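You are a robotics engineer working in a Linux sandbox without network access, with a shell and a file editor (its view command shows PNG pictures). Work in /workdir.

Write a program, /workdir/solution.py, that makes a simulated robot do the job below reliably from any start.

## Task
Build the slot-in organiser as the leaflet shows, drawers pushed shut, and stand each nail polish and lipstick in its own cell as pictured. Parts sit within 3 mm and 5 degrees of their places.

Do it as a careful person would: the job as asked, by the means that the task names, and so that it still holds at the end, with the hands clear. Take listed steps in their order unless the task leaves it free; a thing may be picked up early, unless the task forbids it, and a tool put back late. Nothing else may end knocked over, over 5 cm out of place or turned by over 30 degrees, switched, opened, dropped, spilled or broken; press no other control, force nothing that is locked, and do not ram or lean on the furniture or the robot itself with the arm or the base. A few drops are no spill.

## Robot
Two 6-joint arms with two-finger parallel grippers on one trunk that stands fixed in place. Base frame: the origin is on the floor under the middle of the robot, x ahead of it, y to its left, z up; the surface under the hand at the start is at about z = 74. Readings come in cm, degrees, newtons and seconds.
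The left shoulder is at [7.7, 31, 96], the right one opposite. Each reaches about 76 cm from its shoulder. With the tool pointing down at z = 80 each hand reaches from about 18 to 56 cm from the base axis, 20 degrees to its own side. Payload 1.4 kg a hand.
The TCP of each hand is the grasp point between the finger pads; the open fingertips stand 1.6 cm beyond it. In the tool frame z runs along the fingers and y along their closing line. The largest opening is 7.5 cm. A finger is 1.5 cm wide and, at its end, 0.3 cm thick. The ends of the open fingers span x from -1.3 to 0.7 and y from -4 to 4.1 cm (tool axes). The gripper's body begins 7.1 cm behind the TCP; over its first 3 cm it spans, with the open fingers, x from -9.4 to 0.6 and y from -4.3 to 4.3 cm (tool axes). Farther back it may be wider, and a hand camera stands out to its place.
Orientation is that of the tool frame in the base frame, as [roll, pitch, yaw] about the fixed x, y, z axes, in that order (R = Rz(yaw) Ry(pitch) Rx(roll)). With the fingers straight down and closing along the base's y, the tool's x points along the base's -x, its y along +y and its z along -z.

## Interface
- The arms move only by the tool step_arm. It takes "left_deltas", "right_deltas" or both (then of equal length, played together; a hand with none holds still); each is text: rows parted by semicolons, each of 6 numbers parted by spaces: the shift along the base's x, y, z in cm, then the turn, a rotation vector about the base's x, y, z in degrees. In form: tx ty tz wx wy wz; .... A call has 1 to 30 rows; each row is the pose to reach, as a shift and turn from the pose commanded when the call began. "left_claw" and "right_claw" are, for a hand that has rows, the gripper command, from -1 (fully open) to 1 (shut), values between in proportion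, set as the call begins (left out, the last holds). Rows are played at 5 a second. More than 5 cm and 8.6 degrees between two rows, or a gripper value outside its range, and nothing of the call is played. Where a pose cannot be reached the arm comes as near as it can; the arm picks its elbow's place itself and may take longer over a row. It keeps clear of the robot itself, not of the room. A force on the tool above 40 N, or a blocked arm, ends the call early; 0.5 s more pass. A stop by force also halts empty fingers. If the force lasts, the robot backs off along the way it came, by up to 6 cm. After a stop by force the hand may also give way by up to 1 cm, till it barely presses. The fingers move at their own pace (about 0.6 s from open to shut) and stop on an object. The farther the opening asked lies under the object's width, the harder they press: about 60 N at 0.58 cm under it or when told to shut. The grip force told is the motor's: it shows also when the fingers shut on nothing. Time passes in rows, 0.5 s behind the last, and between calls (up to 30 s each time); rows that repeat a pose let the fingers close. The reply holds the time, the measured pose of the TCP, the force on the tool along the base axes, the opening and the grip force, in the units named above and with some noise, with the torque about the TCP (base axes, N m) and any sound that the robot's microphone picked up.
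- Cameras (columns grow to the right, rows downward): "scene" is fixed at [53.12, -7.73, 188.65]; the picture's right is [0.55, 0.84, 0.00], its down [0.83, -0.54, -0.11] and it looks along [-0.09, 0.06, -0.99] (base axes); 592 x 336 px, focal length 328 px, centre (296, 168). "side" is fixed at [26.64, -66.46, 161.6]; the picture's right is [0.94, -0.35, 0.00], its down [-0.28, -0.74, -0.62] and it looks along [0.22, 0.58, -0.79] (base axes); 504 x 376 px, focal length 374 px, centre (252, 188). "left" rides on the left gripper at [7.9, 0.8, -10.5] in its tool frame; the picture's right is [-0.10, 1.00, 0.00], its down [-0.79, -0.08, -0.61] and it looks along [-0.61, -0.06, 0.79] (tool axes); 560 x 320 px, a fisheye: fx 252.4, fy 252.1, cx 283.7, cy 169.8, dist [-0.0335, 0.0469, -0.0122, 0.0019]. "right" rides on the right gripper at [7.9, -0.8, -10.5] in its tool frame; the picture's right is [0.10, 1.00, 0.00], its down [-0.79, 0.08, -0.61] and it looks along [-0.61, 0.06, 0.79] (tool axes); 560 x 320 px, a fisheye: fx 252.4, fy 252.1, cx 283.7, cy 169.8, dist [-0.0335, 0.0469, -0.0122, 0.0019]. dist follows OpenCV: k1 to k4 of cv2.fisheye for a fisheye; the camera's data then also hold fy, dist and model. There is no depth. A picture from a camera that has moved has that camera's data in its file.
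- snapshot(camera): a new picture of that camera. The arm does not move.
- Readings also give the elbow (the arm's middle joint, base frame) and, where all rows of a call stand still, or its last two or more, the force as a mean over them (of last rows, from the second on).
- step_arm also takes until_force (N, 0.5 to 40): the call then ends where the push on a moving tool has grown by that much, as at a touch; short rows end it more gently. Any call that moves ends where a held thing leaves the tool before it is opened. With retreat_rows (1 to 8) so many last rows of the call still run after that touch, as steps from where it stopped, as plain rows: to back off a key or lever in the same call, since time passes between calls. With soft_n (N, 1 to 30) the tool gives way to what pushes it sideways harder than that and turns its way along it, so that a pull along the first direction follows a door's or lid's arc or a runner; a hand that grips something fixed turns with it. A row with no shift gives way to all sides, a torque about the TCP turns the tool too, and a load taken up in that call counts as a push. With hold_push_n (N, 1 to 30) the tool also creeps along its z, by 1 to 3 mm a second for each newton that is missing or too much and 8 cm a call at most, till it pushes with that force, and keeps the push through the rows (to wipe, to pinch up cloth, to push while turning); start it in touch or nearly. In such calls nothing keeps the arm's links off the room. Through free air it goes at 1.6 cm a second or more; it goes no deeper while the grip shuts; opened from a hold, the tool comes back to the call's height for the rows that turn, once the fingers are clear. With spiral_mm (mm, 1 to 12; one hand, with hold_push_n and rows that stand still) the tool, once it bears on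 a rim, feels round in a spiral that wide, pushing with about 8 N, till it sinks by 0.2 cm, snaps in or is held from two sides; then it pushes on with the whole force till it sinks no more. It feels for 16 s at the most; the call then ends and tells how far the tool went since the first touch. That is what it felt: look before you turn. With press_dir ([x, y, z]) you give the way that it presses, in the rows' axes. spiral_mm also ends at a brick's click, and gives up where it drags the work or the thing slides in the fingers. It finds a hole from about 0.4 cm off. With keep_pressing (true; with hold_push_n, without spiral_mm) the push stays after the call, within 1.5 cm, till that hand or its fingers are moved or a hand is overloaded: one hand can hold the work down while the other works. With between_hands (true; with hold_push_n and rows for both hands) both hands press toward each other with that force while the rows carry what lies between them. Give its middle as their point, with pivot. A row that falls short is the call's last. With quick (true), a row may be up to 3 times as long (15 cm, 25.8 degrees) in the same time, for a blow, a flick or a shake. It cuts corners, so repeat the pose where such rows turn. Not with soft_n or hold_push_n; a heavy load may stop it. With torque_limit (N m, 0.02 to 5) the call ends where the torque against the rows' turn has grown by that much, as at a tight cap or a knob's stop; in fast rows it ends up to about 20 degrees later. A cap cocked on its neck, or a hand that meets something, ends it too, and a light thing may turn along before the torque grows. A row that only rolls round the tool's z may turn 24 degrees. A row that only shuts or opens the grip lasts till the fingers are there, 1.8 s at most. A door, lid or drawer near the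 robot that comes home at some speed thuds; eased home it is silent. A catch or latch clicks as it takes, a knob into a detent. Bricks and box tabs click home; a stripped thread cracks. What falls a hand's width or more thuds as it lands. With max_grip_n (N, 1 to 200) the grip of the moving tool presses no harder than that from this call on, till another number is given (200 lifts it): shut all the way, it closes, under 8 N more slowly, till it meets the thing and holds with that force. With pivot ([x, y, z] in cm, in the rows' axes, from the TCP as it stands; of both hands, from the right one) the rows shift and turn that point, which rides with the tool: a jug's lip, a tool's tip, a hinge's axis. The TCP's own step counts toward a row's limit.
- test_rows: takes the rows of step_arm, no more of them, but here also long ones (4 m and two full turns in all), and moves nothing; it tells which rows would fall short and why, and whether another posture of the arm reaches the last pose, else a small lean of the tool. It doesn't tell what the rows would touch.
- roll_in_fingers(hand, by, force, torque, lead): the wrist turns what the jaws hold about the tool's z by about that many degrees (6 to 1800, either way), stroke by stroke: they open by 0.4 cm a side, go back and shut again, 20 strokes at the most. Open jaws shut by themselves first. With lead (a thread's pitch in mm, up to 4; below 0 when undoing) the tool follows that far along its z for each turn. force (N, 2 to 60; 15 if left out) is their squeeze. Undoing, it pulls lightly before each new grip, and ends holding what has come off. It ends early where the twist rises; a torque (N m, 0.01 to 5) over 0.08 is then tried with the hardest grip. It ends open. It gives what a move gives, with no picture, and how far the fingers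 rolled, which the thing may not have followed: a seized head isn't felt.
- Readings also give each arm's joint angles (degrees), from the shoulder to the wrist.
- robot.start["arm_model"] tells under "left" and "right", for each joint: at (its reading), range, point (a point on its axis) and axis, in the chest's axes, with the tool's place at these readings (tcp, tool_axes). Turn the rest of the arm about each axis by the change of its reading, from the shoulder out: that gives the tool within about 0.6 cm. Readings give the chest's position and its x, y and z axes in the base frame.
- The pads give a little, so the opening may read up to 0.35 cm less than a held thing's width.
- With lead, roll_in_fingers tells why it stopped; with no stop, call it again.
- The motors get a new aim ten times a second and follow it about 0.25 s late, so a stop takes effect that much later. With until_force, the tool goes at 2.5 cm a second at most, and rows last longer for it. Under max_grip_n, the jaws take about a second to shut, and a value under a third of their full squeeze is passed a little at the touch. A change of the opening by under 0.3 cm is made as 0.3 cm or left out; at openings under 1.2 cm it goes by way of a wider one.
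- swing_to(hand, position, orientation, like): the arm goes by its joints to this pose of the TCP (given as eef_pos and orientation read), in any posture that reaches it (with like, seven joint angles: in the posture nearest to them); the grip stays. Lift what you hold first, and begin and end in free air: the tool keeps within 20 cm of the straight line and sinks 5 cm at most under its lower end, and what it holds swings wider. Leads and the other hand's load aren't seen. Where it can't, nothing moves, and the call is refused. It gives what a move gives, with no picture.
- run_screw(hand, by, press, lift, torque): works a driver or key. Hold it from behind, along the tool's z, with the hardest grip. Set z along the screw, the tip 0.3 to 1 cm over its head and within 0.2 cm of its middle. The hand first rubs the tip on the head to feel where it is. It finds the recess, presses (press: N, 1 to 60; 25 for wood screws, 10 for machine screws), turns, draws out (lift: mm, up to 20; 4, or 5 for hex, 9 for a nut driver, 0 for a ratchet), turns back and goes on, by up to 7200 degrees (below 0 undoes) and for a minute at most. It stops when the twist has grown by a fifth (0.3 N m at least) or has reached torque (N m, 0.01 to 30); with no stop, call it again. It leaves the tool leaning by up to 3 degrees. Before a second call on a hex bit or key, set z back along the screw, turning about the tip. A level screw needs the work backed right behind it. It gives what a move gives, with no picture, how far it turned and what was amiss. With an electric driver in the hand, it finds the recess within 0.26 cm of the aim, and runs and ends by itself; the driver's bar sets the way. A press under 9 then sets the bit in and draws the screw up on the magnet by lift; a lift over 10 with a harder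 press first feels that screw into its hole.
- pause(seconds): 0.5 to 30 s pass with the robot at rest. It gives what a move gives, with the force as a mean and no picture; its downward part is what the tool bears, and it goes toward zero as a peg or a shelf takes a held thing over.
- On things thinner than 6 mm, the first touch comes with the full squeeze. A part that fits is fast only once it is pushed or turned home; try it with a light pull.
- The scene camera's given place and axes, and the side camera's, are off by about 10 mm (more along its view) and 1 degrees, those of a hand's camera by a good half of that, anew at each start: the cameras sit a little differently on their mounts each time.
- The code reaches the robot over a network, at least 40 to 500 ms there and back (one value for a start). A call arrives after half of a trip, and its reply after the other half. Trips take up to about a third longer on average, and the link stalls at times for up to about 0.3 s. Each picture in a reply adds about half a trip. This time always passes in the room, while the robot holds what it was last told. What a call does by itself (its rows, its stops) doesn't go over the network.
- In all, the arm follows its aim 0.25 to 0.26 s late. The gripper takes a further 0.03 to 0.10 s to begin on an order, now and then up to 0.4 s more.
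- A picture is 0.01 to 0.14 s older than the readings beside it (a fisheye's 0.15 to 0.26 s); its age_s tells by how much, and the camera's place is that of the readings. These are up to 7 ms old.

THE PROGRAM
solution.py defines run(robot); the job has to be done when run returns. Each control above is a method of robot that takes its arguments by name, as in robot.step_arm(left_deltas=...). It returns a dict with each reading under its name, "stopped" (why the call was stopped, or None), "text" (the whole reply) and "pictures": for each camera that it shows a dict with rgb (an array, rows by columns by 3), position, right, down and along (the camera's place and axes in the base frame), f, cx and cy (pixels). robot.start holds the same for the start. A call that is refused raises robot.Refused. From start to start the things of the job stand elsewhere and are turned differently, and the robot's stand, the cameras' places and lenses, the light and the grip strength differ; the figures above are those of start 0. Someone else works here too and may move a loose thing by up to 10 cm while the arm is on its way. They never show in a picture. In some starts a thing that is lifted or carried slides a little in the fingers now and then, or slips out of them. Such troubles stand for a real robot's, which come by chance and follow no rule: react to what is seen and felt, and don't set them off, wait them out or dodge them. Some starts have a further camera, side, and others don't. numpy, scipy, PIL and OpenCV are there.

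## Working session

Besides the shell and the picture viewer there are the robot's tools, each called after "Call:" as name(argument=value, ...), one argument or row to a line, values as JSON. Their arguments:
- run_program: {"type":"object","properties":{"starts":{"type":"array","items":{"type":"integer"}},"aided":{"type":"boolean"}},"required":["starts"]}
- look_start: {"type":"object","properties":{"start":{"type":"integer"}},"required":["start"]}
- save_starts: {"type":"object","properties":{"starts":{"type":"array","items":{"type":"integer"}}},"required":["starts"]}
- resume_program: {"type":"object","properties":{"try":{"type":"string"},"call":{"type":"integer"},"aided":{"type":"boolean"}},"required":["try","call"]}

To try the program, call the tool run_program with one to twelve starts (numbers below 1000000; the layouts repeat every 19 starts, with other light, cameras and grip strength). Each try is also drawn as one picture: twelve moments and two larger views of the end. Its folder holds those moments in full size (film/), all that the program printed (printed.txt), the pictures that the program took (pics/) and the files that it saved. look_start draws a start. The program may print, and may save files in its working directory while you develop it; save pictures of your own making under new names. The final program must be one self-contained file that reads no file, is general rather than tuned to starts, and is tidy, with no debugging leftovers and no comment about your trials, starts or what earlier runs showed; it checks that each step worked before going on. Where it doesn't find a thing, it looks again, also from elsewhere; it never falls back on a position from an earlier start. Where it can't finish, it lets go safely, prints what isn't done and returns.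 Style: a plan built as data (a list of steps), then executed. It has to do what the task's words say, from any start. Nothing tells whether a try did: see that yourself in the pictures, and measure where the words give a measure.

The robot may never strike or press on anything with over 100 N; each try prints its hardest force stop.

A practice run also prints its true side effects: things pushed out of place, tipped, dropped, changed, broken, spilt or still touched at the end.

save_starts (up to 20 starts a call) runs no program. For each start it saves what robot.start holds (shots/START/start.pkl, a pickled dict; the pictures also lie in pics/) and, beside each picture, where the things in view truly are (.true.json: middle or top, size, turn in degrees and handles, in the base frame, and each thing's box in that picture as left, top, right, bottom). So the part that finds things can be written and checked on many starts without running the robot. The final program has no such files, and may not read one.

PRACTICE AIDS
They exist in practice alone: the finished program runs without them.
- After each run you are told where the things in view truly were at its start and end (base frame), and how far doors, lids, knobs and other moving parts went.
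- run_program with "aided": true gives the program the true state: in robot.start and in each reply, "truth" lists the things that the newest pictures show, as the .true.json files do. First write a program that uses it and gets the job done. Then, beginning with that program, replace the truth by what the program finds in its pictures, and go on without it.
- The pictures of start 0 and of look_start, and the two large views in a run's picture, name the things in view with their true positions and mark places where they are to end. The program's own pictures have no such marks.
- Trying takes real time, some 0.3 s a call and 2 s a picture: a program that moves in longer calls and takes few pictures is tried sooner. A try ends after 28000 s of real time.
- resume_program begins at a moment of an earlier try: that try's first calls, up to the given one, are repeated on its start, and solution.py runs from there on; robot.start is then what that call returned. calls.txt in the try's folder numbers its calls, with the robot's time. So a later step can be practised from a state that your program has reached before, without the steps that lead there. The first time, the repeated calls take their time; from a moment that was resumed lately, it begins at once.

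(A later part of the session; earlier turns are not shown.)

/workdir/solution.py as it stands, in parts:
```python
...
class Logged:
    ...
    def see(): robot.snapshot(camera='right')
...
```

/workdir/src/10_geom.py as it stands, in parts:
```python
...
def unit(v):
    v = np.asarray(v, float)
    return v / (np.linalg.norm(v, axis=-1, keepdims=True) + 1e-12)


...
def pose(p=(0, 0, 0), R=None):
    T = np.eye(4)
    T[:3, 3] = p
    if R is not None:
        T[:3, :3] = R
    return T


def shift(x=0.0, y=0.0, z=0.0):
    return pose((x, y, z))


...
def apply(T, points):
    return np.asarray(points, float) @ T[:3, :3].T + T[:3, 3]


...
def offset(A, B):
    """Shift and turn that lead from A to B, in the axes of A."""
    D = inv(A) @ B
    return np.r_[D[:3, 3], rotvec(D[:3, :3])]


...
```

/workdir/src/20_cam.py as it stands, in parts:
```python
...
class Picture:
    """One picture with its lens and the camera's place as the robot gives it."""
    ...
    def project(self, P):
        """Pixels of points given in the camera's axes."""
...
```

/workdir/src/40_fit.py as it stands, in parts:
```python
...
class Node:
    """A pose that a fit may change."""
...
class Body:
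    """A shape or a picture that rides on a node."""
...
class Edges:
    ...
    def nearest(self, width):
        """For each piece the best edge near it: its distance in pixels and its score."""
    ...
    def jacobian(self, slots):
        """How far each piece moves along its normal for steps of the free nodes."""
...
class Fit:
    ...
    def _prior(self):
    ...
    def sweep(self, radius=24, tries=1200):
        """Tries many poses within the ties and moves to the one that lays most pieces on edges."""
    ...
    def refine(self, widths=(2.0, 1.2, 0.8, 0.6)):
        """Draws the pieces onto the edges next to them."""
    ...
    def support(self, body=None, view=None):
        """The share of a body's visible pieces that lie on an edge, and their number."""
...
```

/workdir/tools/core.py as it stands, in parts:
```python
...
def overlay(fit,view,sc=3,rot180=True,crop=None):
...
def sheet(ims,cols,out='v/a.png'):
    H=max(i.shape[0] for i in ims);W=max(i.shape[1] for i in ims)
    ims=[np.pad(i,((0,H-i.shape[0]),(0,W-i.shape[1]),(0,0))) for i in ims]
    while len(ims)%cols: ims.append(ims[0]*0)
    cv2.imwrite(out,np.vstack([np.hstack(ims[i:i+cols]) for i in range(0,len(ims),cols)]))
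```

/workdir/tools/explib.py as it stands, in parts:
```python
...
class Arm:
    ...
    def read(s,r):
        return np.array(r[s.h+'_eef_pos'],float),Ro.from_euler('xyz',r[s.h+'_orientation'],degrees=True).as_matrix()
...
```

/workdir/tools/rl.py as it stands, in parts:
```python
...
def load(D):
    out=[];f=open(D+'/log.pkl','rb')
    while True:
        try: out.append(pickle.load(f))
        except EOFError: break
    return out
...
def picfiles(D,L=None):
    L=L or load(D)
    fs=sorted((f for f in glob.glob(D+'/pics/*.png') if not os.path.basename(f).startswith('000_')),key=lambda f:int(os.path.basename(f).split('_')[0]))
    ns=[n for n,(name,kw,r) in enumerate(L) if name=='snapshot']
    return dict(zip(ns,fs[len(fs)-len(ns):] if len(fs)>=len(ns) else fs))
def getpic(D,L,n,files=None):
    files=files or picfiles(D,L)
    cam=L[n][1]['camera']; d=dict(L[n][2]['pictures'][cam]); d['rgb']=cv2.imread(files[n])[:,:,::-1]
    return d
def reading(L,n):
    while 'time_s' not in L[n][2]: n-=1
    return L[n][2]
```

View /workdir/v/a.png

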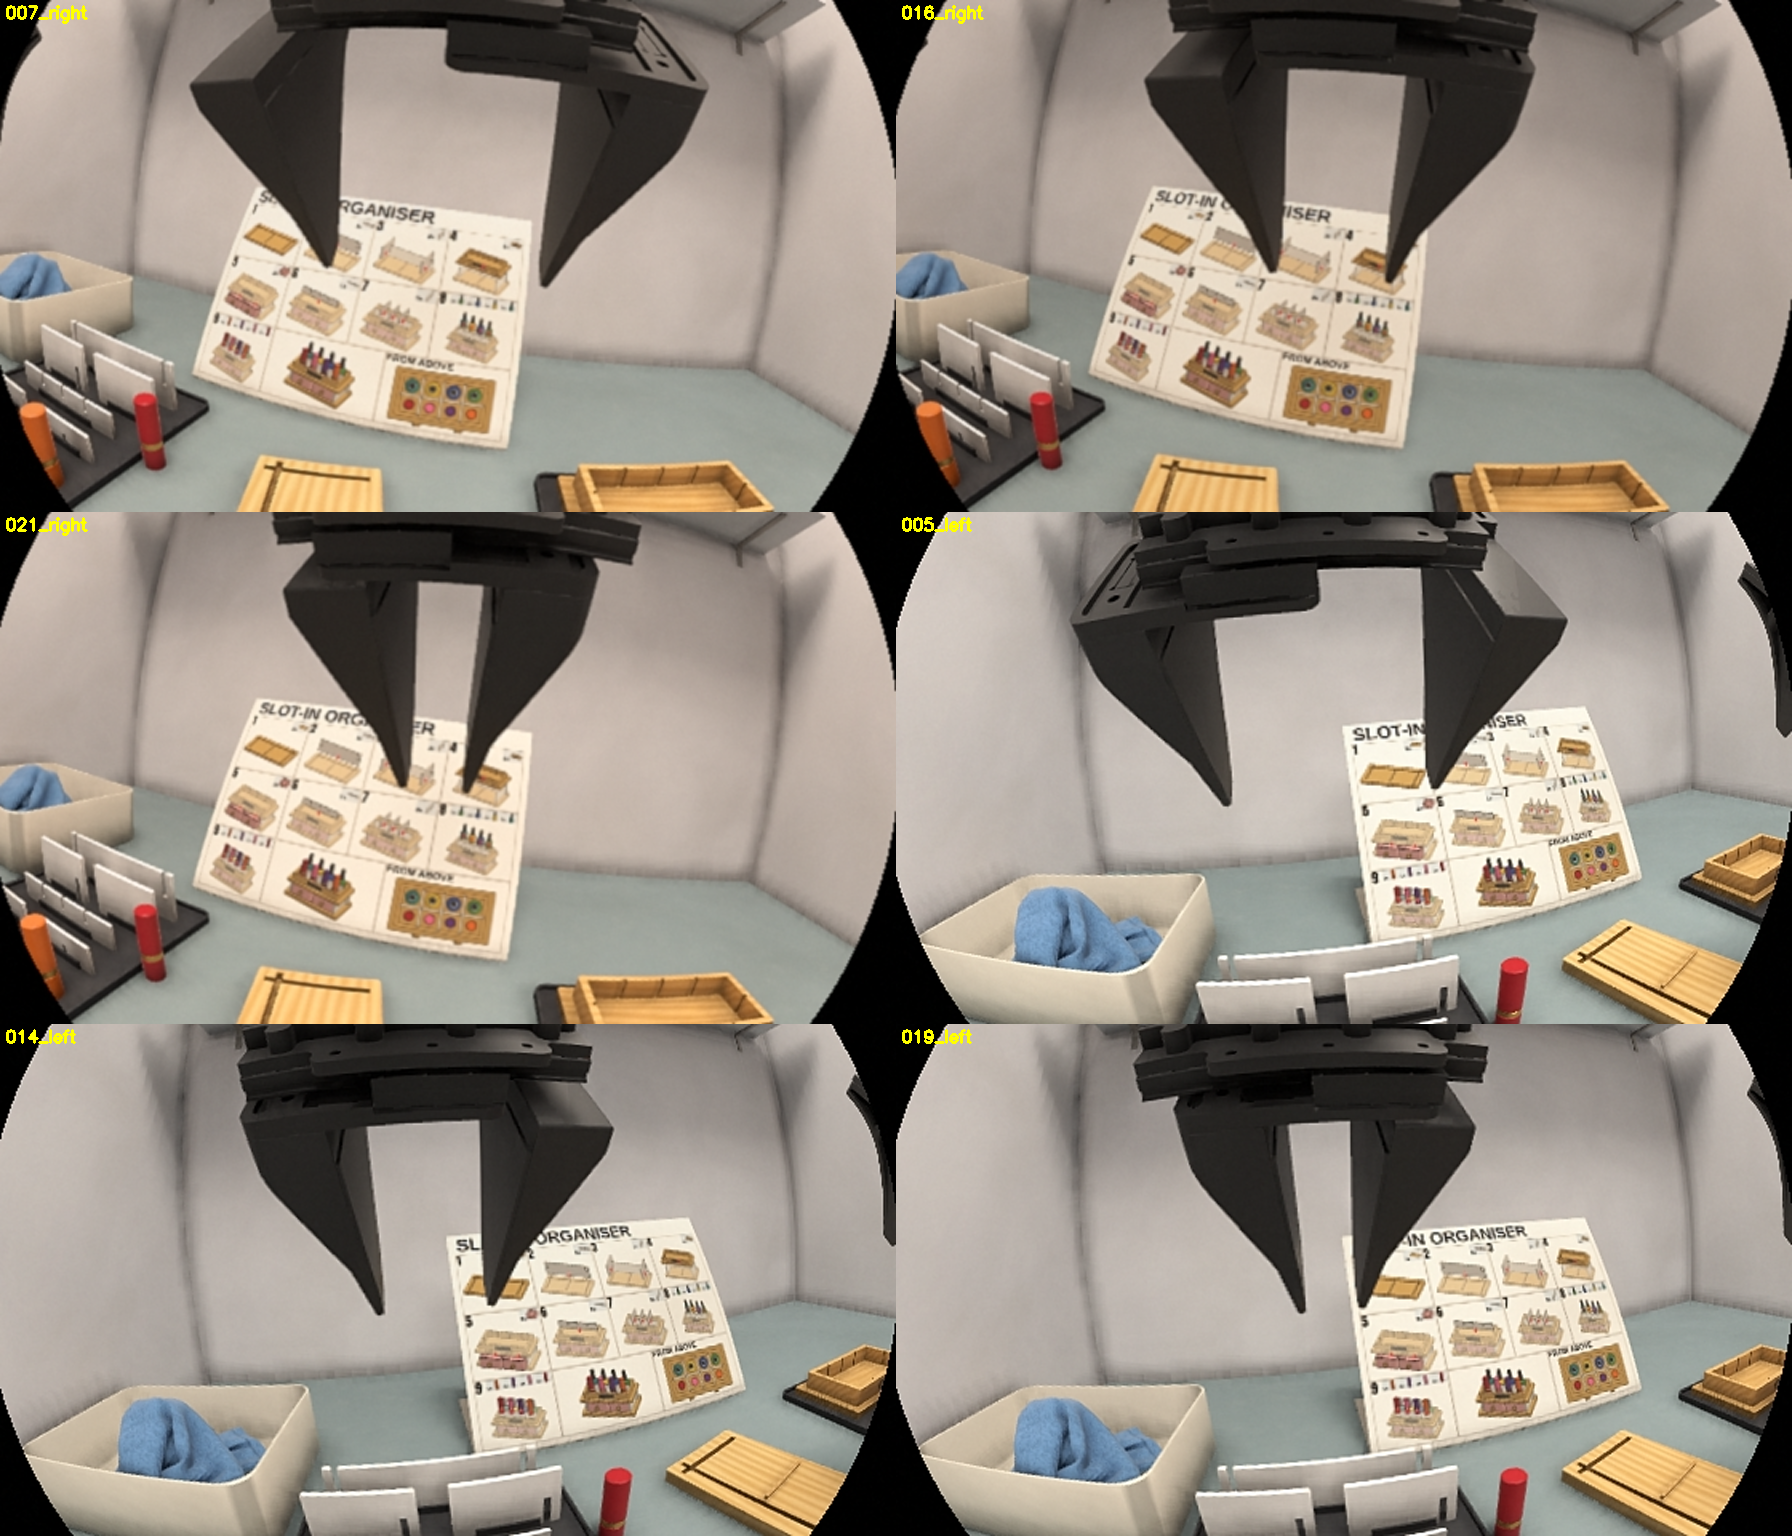

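```bash
cd /workdir; cat > tools/f1.py <<'E'
from core import *
from scipy.optimize import least_squares
D='runs/005_start0'; L=load(D); F=picfiles(D,L)
M0={'right':pose((7.922,-.784,-10.56),rot((-30.556,-27.709,81.082))),'left':pose((7.914,.766,-10.535),rot((-28.428,-31.378,91.752)))}
shots=[]
for n in (4,6,8,10,12,14,16,18,20,22):
    h=L[n][1]['camera']; shots.append((h,reading(L,n)[h+'_grip_width'],Picture(getpic(D,L,n,F))))
# back-project the silhouettes onto simple planes
for h,w,pic in shots:
    g=pic.rgb.mean(-1); 
    M=(shift(0,-.22,.25) if h=='right' else np.eye(4))@M0[h]
    dark=(g<75).astype(np.uint8); lab,_=ndimage.label(dark); m=lab==lab[312,280]
    m&=np.linalg.norm(np.dstack(np.meshgrid(np.arange(560),np.arange(320)))-pic.centre,axis=-1)<255
    ys,xs=np.nonzero(m); 
    out=[]
    for side in (xs<pic.project(apply(inv(M),[0,0,1.]))[0],xs>pic.project(apply(inv(M),[0,0,1.]))[0]):
        if side.any():
            k=ys[side].argmin(); out.append((xs[side][ys[side]==ys[side].min()].mean(),ys[side].min()))
    print(h,w,out,[pic.project(apply(inv(M),[.5,s*(w/2+.1),1.55])).round(1) for s in (-1,1)])
ims=[]
for k in (0,1,6,7):
    h,w,pic=shots[k]; im=np.clip(pic.rgb*2,0,255).astype(np.uint8)[120:320,110:460,::-1]
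    ims.append(cv2.resize(im,None,fx=2.6,fy=2.6,interpolation=cv2.INTER_CUBIC))
sheet(ims,2)
E
python3 tools/f1.py
```

```text
left 7.49 [(np.float64(222.5), np.int64(147)), (np.float64(353.0), np.int64(136))] [array([217.1, 148.7]), array([349.9, 137.7])]
right 7.49 [(np.float64(219.0), np.int64(141)), (np.float64(355.0), np.int64(153))] [array([219.7, 140.1]), array([353.9, 151.4])]
left 5.59 [(np.float64(237.5), np.int64(146)), (np.float64(337.5), np.int64(137))] [array([232.6, 147.1]), array([333.7, 138.7])]
right 5.59 [(np.float64(235.0), np.int64(142)), (np.float64(340.0), np.int64(151))] [array([236.3, 141.2]), array([338.4, 149.8])]
left 3.8 [(np.float64(252.0), np.int64(144)), (np.float64(322.5), np.int64(138))] [array([247.7, 145.7]), array([318. , 139.8])]
right 3.8 [(np.float64(251.0), np.int64(143)), (np.float64(324.5), np.int64(150))] [array([252.2, 142.4]), array([323.3, 148.4])]
left 1.9 [(np.float64(268.0), np.int64(143)), (np.float64(306.5), np.int64(139))] [array([264.1, 144.2]), array([301.2, 141.1])]
right 1.9 [(np.float64(268.0), np.int64(145)), (np.float64(308.0), np.int64(148))] [array([269.3, 143.7]), array([306.8, 146.9])]
left 0.61 [(np.float64(279.0), np.int64(142)), (np.float64(294.5), np.int64(140))] [array([275.4, 143.2]), array([289.7, 142. ])]
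right 0.61 [(np.float64(279.5), np.int64(146)), (np.float64(296.5), np.int64(147))] [array([280.9, 144.6]), array([295.4, 145.8])]
```

View /workdir/v/a.png

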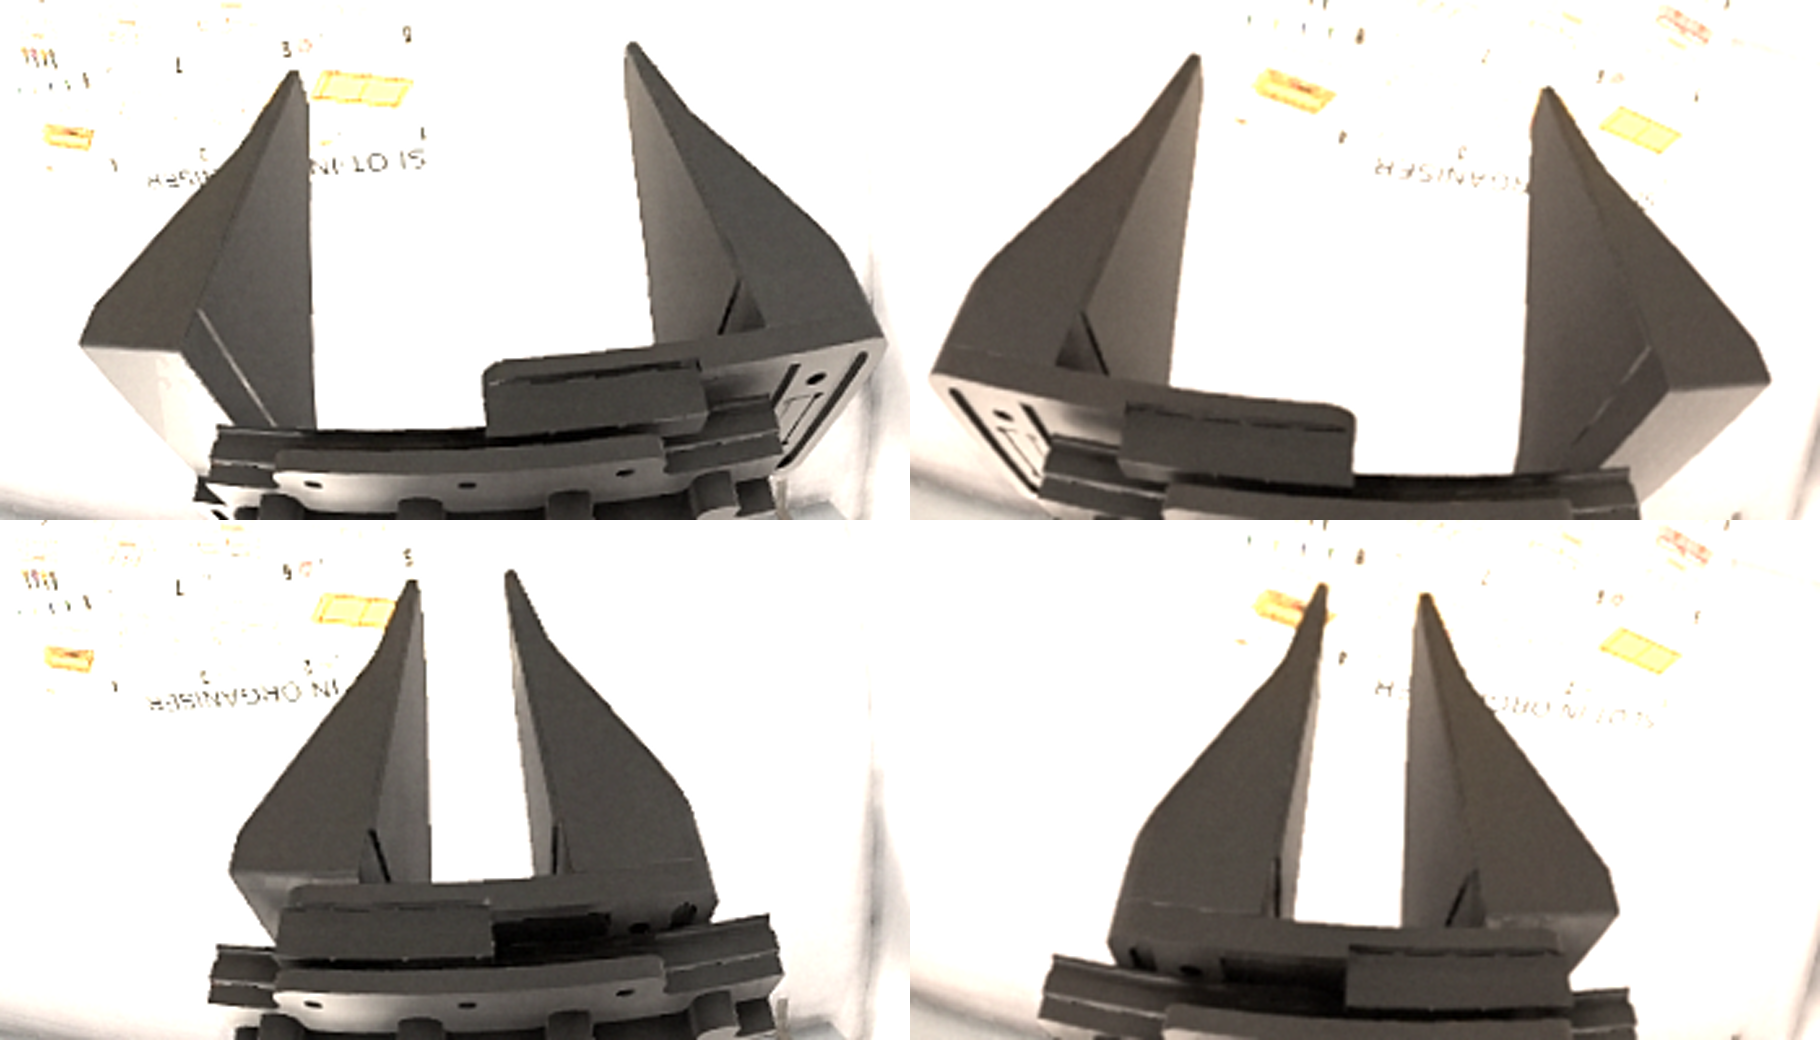

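```bash
cd /workdir; cat > tools/f2.py <<'E'
from core import *
D='runs/005_start0'; L=load(D); F=picfiles(D,L)
M0={'right':pose((7.922,-.784,-10.56),rot((-30.556,-27.709,81.082))),'left':pose((7.914,.766,-10.535),rot((-28.428,-31.378,91.752)))}
# per finger: I1, I0, T0, T1, C, D
V=np.array([[[-3.0,0,-3.5],[-.5,0,1.55],[.5,0,1.55],[.5,.25,1.55],[.55,.7,-1.2],[.55,2.2,-4.6]]]*2,float)
SEG=[(0,1,1),(1,2,1),(2,3,0),(3,4,-1),(4,5,-1)]
class Wire:
    material='dark'
    def __init__(s,h,w): s.h=h; s.w=w
    def build(s):
        out=[];idx=[]
        for k,side in enumerate((1,-1) if s.h=='right' else (-1,1)):
            P=(V[k]+[0,s.w/2,0])*[1,side,1]
            for a,b,y in SEG:
                n=max(2,int(np.linalg.norm(P[b]-P[a])/.15))
                for u in np.linspace(.1,.9,n) if y else (.4,.6):
                    out.append(np.r_[P[a]+u*(P[b]-P[a]),unit(P[b]-P[a]),[0,y*side,0] if y else [0,0,-1]]); idx.append((k,side,a,b,u))
        s.o=np.array(out); s.idx=idx
    def outline(s,eye):
        s.build(); p,t,i=np.split(s.o,3,1); return p,t,-i,i,np.zeros(len(p),bool)
    def hides(s,eye,p): return np.zeros(len(p),bool)
groups=[]
for h in ('left','right'):
    groups.append((h,[(reading(L,n)[h+'_grip_width'],Picture(getpic(D,L,n,F))) for n in (4,6,8,10,12,14,16,18) if L[n][1]['camera']==h],3.))
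for s in range(1,19):
    d=pickle.load(open(f'shots/{s}/start.pkl','rb'))
    for h in ('left','right'): groups.append((h,[(d[h+'_grip_width'],Picture(d['pictures'][h]))],1.))
nodes=[Node(M0[g[0]]) for g in groups]; room=Node(np.eye(4))
V0=V.copy()
free=np.ones_like(V,bool); free[:,:3,1]=False; free[:,0,2]=False; free[:,5,2]=False
for it in range(7):
    H=np.zeros((V.size,V.size)); g=np.zeros(V.size); sup=[]; fits=[]
    for (h,pics,wt),node in zip(groups,nodes):
        fit=Fit(); fit.tie(node,None,M0[h],[.4,.4,.4,.6,.6,.6])
        for w,pic in pics: fit.see(Body(pic,node),[Body(Wire(h,w),room)])
        if it in (0,2): fit.sweep(34).sweep(10)
        fit.refine(); sup.append(fit.support()[0]); fits.append(fit)
        if sup[-1]<(.3 if it<2 else .6): continue
        Hm,gm=fit._prior(); Hv=np.zeros((V.size,V.size)); Hvm=np.zeros((V.size,6)); gv=np.zeros(V.size)
        for e in fit.edges:
            d,sc=e.nearest(1.5); w=wt*sc*e.weight/(1+(d/(1.5 if it<3 else .7))**2)**2
            Jm=e.jacobian(fit.slots); Jv=np.zeros((len(d),)+V.shape); pull=e.slope@e.view.T[:3,:3].T
            _,ii=cKDTree(e.body.what.o[:,:3]).query(e.p)
            for r,i in enumerate(ii):
                k,side,a,b,u=e.body.what.idx[i]; Jv[r,k,a]=(1-u)*pull[r]*[1,side,1]; Jv[r,k,b]=u*pull[r]*[1,side,1]
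            Jv=Jv.reshape(len(d),-1)
            Hm+=Jm.T@(Jm*w[:,None]); gm+=Jm.T@(w*d); Hv+=Jv.T@(Jv*w[:,None]); Hvm+=Jv.T@(Jm*w[:,None]); gv+=Jv.T@(w*d)
        H+=Hv-Hvm@np.linalg.solve(Hm,Hvm.T); g+=gv-Hvm@np.linalg.solve(Hm,gm)
    pr=np.where(free,1/.4**2,1e8).ravel()
    V+=np.linalg.solve(H+np.diag(pr),g+pr*(V0-V).ravel()).reshape(V.shape)
    print(it,np.array(sup).round(2))
print(V.round(2).tolist())
for h in ('left','right'):
    o=np.array([np.r_[n.T[:3,3]-M0[h][:3,3],offset(M0[h],n.T)[3:]] for n,gr,s in zip(nodes,groups,sup) if gr[0]==h and s>.6]); print(h,len(o),o.mean(0),o.std(0),o[0])
sheet([overlay(fits[i],fits[i].sights[j][0],3,crop=15) for i,j in ((0,0),(1,0),(0,3),(1,3),(4,0),(5,0))],2)
E
time python3 tools/f2.py
```

```text
0 [0.79 0.74 0.65 0.62 0.76 0.69 0.63 0.67 0.62 0.77 0.59 0.55 0.75 0.61 0.7  0.63 0.67 0.73 0.7  0.64 0.73 0.67 0.71 0.67 0.73 0.7  0.79 0.72 0.71 0.65 0.66 0.64 0.64
 0.67 0.68 0.64 0.71 0.75]
1 [0.92 0.9  0.8  0.78 0.84 0.86 0.85 0.85 0.85 0.89 0.83 0.78 0.9  0.76 0.87 0.83 0.89 0.85 0.87 0.84 0.87 0.81 0.8  0.85 0.91 0.81 0.92 0.85 0.91 0.88 0.81 0.85 0.91
 0.92 0.85 0.85 0.91 0.9 ]
2 [0.94 0.93 0.86 0.83 0.94 0.89 0.92 0.89 0.91 0.93 0.91 0.84 0.95 0.85 0.94 0.88 0.91 0.94 0.92 0.86 0.93 0.84 0.83 0.92 0.97 0.85 0.95 0.91 0.95 0.93 0.85 0.9  0.94
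 0.96 0.93 0.89 0.94 0.96]
3 [0.94 0.94 0.86 0.84 0.94 0.93 0.95 0.91 0.94 0.94 0.92 0.85 0.96 0.86 0.96 0.91 0.92 0.97 0.94 0.88 0.94 0.88 0.86 0.92 0.97 0.88 0.95 0.92 0.96 0.93 0.9  0.95 0.96
 0.97 0.93 0.92 0.94 0.98]
4 [0.94 0.93 0.85 0.85 0.94 0.92 0.95 0.91 0.95 0.94 0.93 0.85 0.97 0.87 0.96 0.92 0.93 0.98 0.93 0.89 0.95 0.89 0.86 0.93 0.98 0.88 0.95 0.93 0.97 0.93 0.9  0.95 0.98
 0.98 0.94 0.93 0.94 0.98]
5 [0.94 0.93 0.85 0.85 0.95 0.93 0.96 0.92 0.95 0.94 0.93 0.85 0.97 0.87 0.96 0.93 0.93 0.98 0.93 0.9  0.95 0.89 0.86 0.93 0.98 0.88 0.96 0.93 0.97 0.93 0.9  0.95 0.97
 0.98 0.94 0.94 0.94 0.98]
6 [0.94 0.93 0.86 0.85 0.95 0.93 0.96 0.92 0.95 0.94 0.93 0.85 0.97 0.87 0.96 0.93 0.93 0.98 0.93 0.9  0.95 0.89 0.86 0.92 0.98 0.88 0.95 0.93 0.96 0.93 0.9  0.95 0.97
 0.98 0.94 0.94 0.93 0.98]
[[[-4.02, 0.0, -3.5], [-0.63, 0.0, 1.33], [0.59, 0.0, 1.38], [0.65, 0.27, 1.42], [0.68, 0.73, -1.33], [0.7, 2.09, -4.6]], [[-3.94, 0.0, -3.5], [-0.94, 0.0, 1.41], [0.51, 0.0, 1.54], [0.57, 0.26, 1.5], [0.58, 0.74, -1.25], [0.57, 2.15, -4.6]]]
left 19 [ 0.202  0.018 -0.073  0.126  0.046  0.168] [0.329 0.405 0.64  0.265 0.219 0.345] [ 0.28  -0.151 -0.619 -0.043 -0.334  0.13 ]
right 19 [-0.105 -0.127  0.057 -0.092 -0.002 -0.063] [0.557 0.389 0.482 0.232 0.215 0.317] [ 0.208 -0.097  0.147 -0.243 -0.454 -0.562]
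real	0m15.830s
user	0m22.936s
sys	0m0.485s
```

View /workdir/v/a.png

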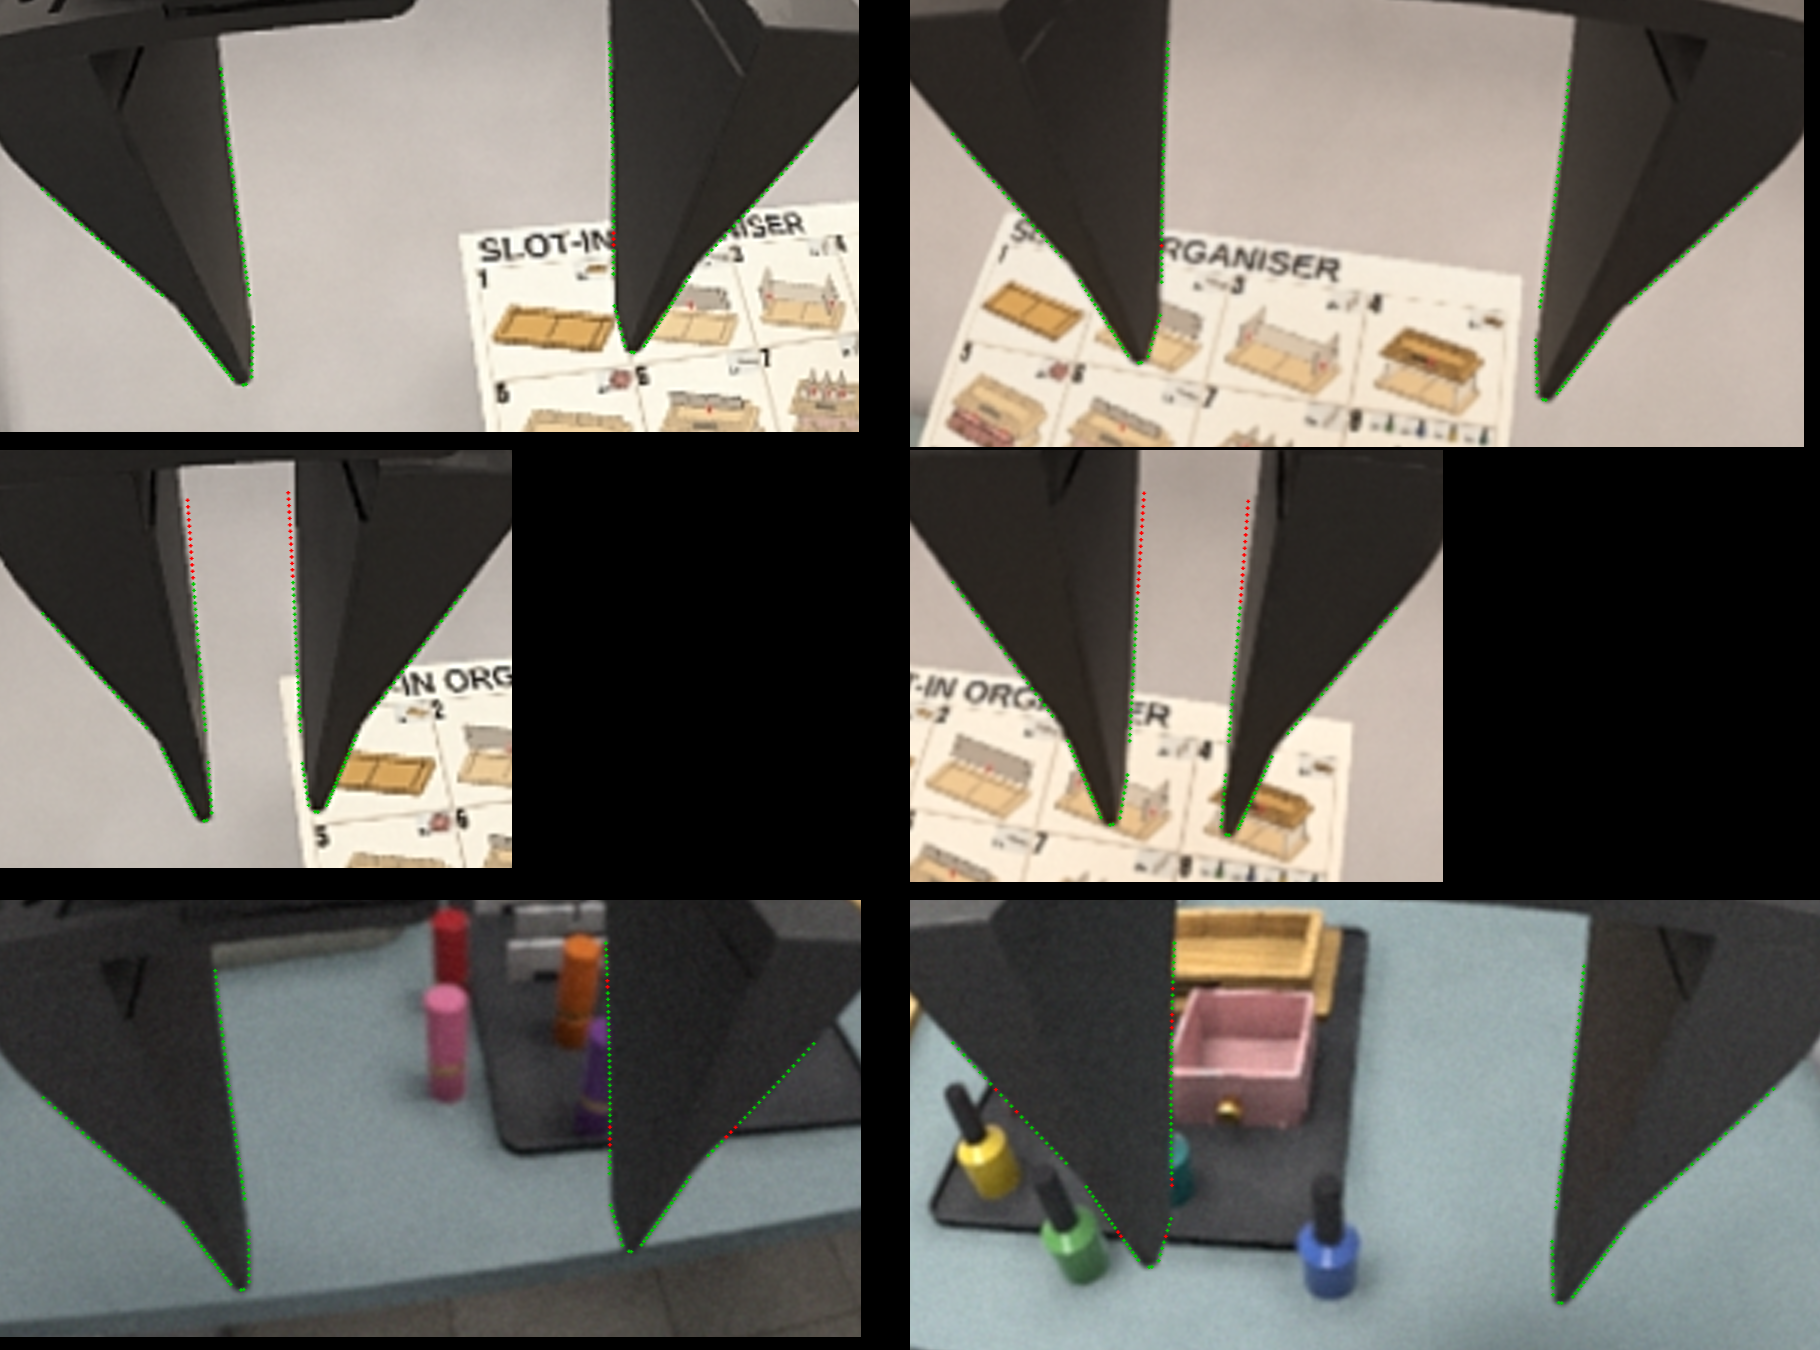

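```bash
cd /workdir; python3 - <<'E'
s=open('tools/f2.py').read()
s=s.replace("free[:,:3,1]=False;","free[:,1:3,1]=False;")
s=s.replace("V+=np.linalg.solve(H+np.diag(pr),g+pr*(V0-V).ravel()).reshape(V.shape)",
"S=np.vstack([np.eye(18)]*2); V+=(S@np.linalg.solve(S.T@(H+np.diag(pr))@S,S.T@(g+pr*(V0-V).ravel()))).reshape(V.shape)")
s=s.replace("range(7)","range(9)").replace("print(it,np.array(sup).round(2))","print(it,np.mean(sup),sup[:2])").replace("(4,6,8,10,12,14,16,18)","(4,6,8,10,12,14,16,18,20,22)")
open('tools/f2.py','w').write(s)
E
time python3 tools/f2.py
```

```text
0 0.6824386812409777 [np.float64(0.7625246972664708), np.float64(0.744642374317112)]
1 0.860782449933738 [np.float64(0.9601836015589809), np.float64(0.9389212469288725)]
2 0.9330473341324674 [np.float64(0.9974761914387219), np.float64(0.987038396162149)]
3 0.934597685406516 [np.float64(0.9966673935888621), np.float64(0.9940336978640844)]
4 0.9344733668546202 [np.float64(0.9981376451143209), np.float64(0.9942439000017743)]
5 0.9340817924471947 [np.float64(0.9980363422203634), np.float64(0.9945318114584767)]
6 0.9336310930068136 [np.float64(0.9977200642764562), np.float64(0.9947601903158132)]
7 0.9340795348420953 [np.float64(0.9973952124674978), np.float64(0.9949840422493207)]
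8 0.9342756440278897 [np.float64(0.9970121459008064), np.float64(0.9950317802241702)]
[[[-4.71, 0.18, -3.5], [-0.84, -0.0, 1.24], [0.57, 0.0, 1.44], [0.63, 0.27, 1.43], [0.66, 0.75, -1.33], [0.68, 2.1, -4.6]], [[-4.71, 0.18, -3.5], [-0.84, -0.0, 1.24], [0.57, 0.0, 1.44], [0.63, 0.27, 1.43], [0.66, 0.75, -1.33], [0.68, 2.1, -4.6]]]
left 19 [ 0.238  0.049 -0.101  0.107  0.034  0.088] [0.334 0.387 0.65  0.277 0.284 0.346] [ 0.334 -0.166 -0.691 -0.044 -0.204 -0.078]
right 19 [-0.073 -0.156  0.03  -0.101 -0.003  0.03 ] [0.564 0.368 0.493 0.22  0.3   0.302] [ 0.254 -0.07   0.086 -0.222 -0.639 -0.388]
real	0m19.117s
user	0m26.743s
sys	0m0.363s
```

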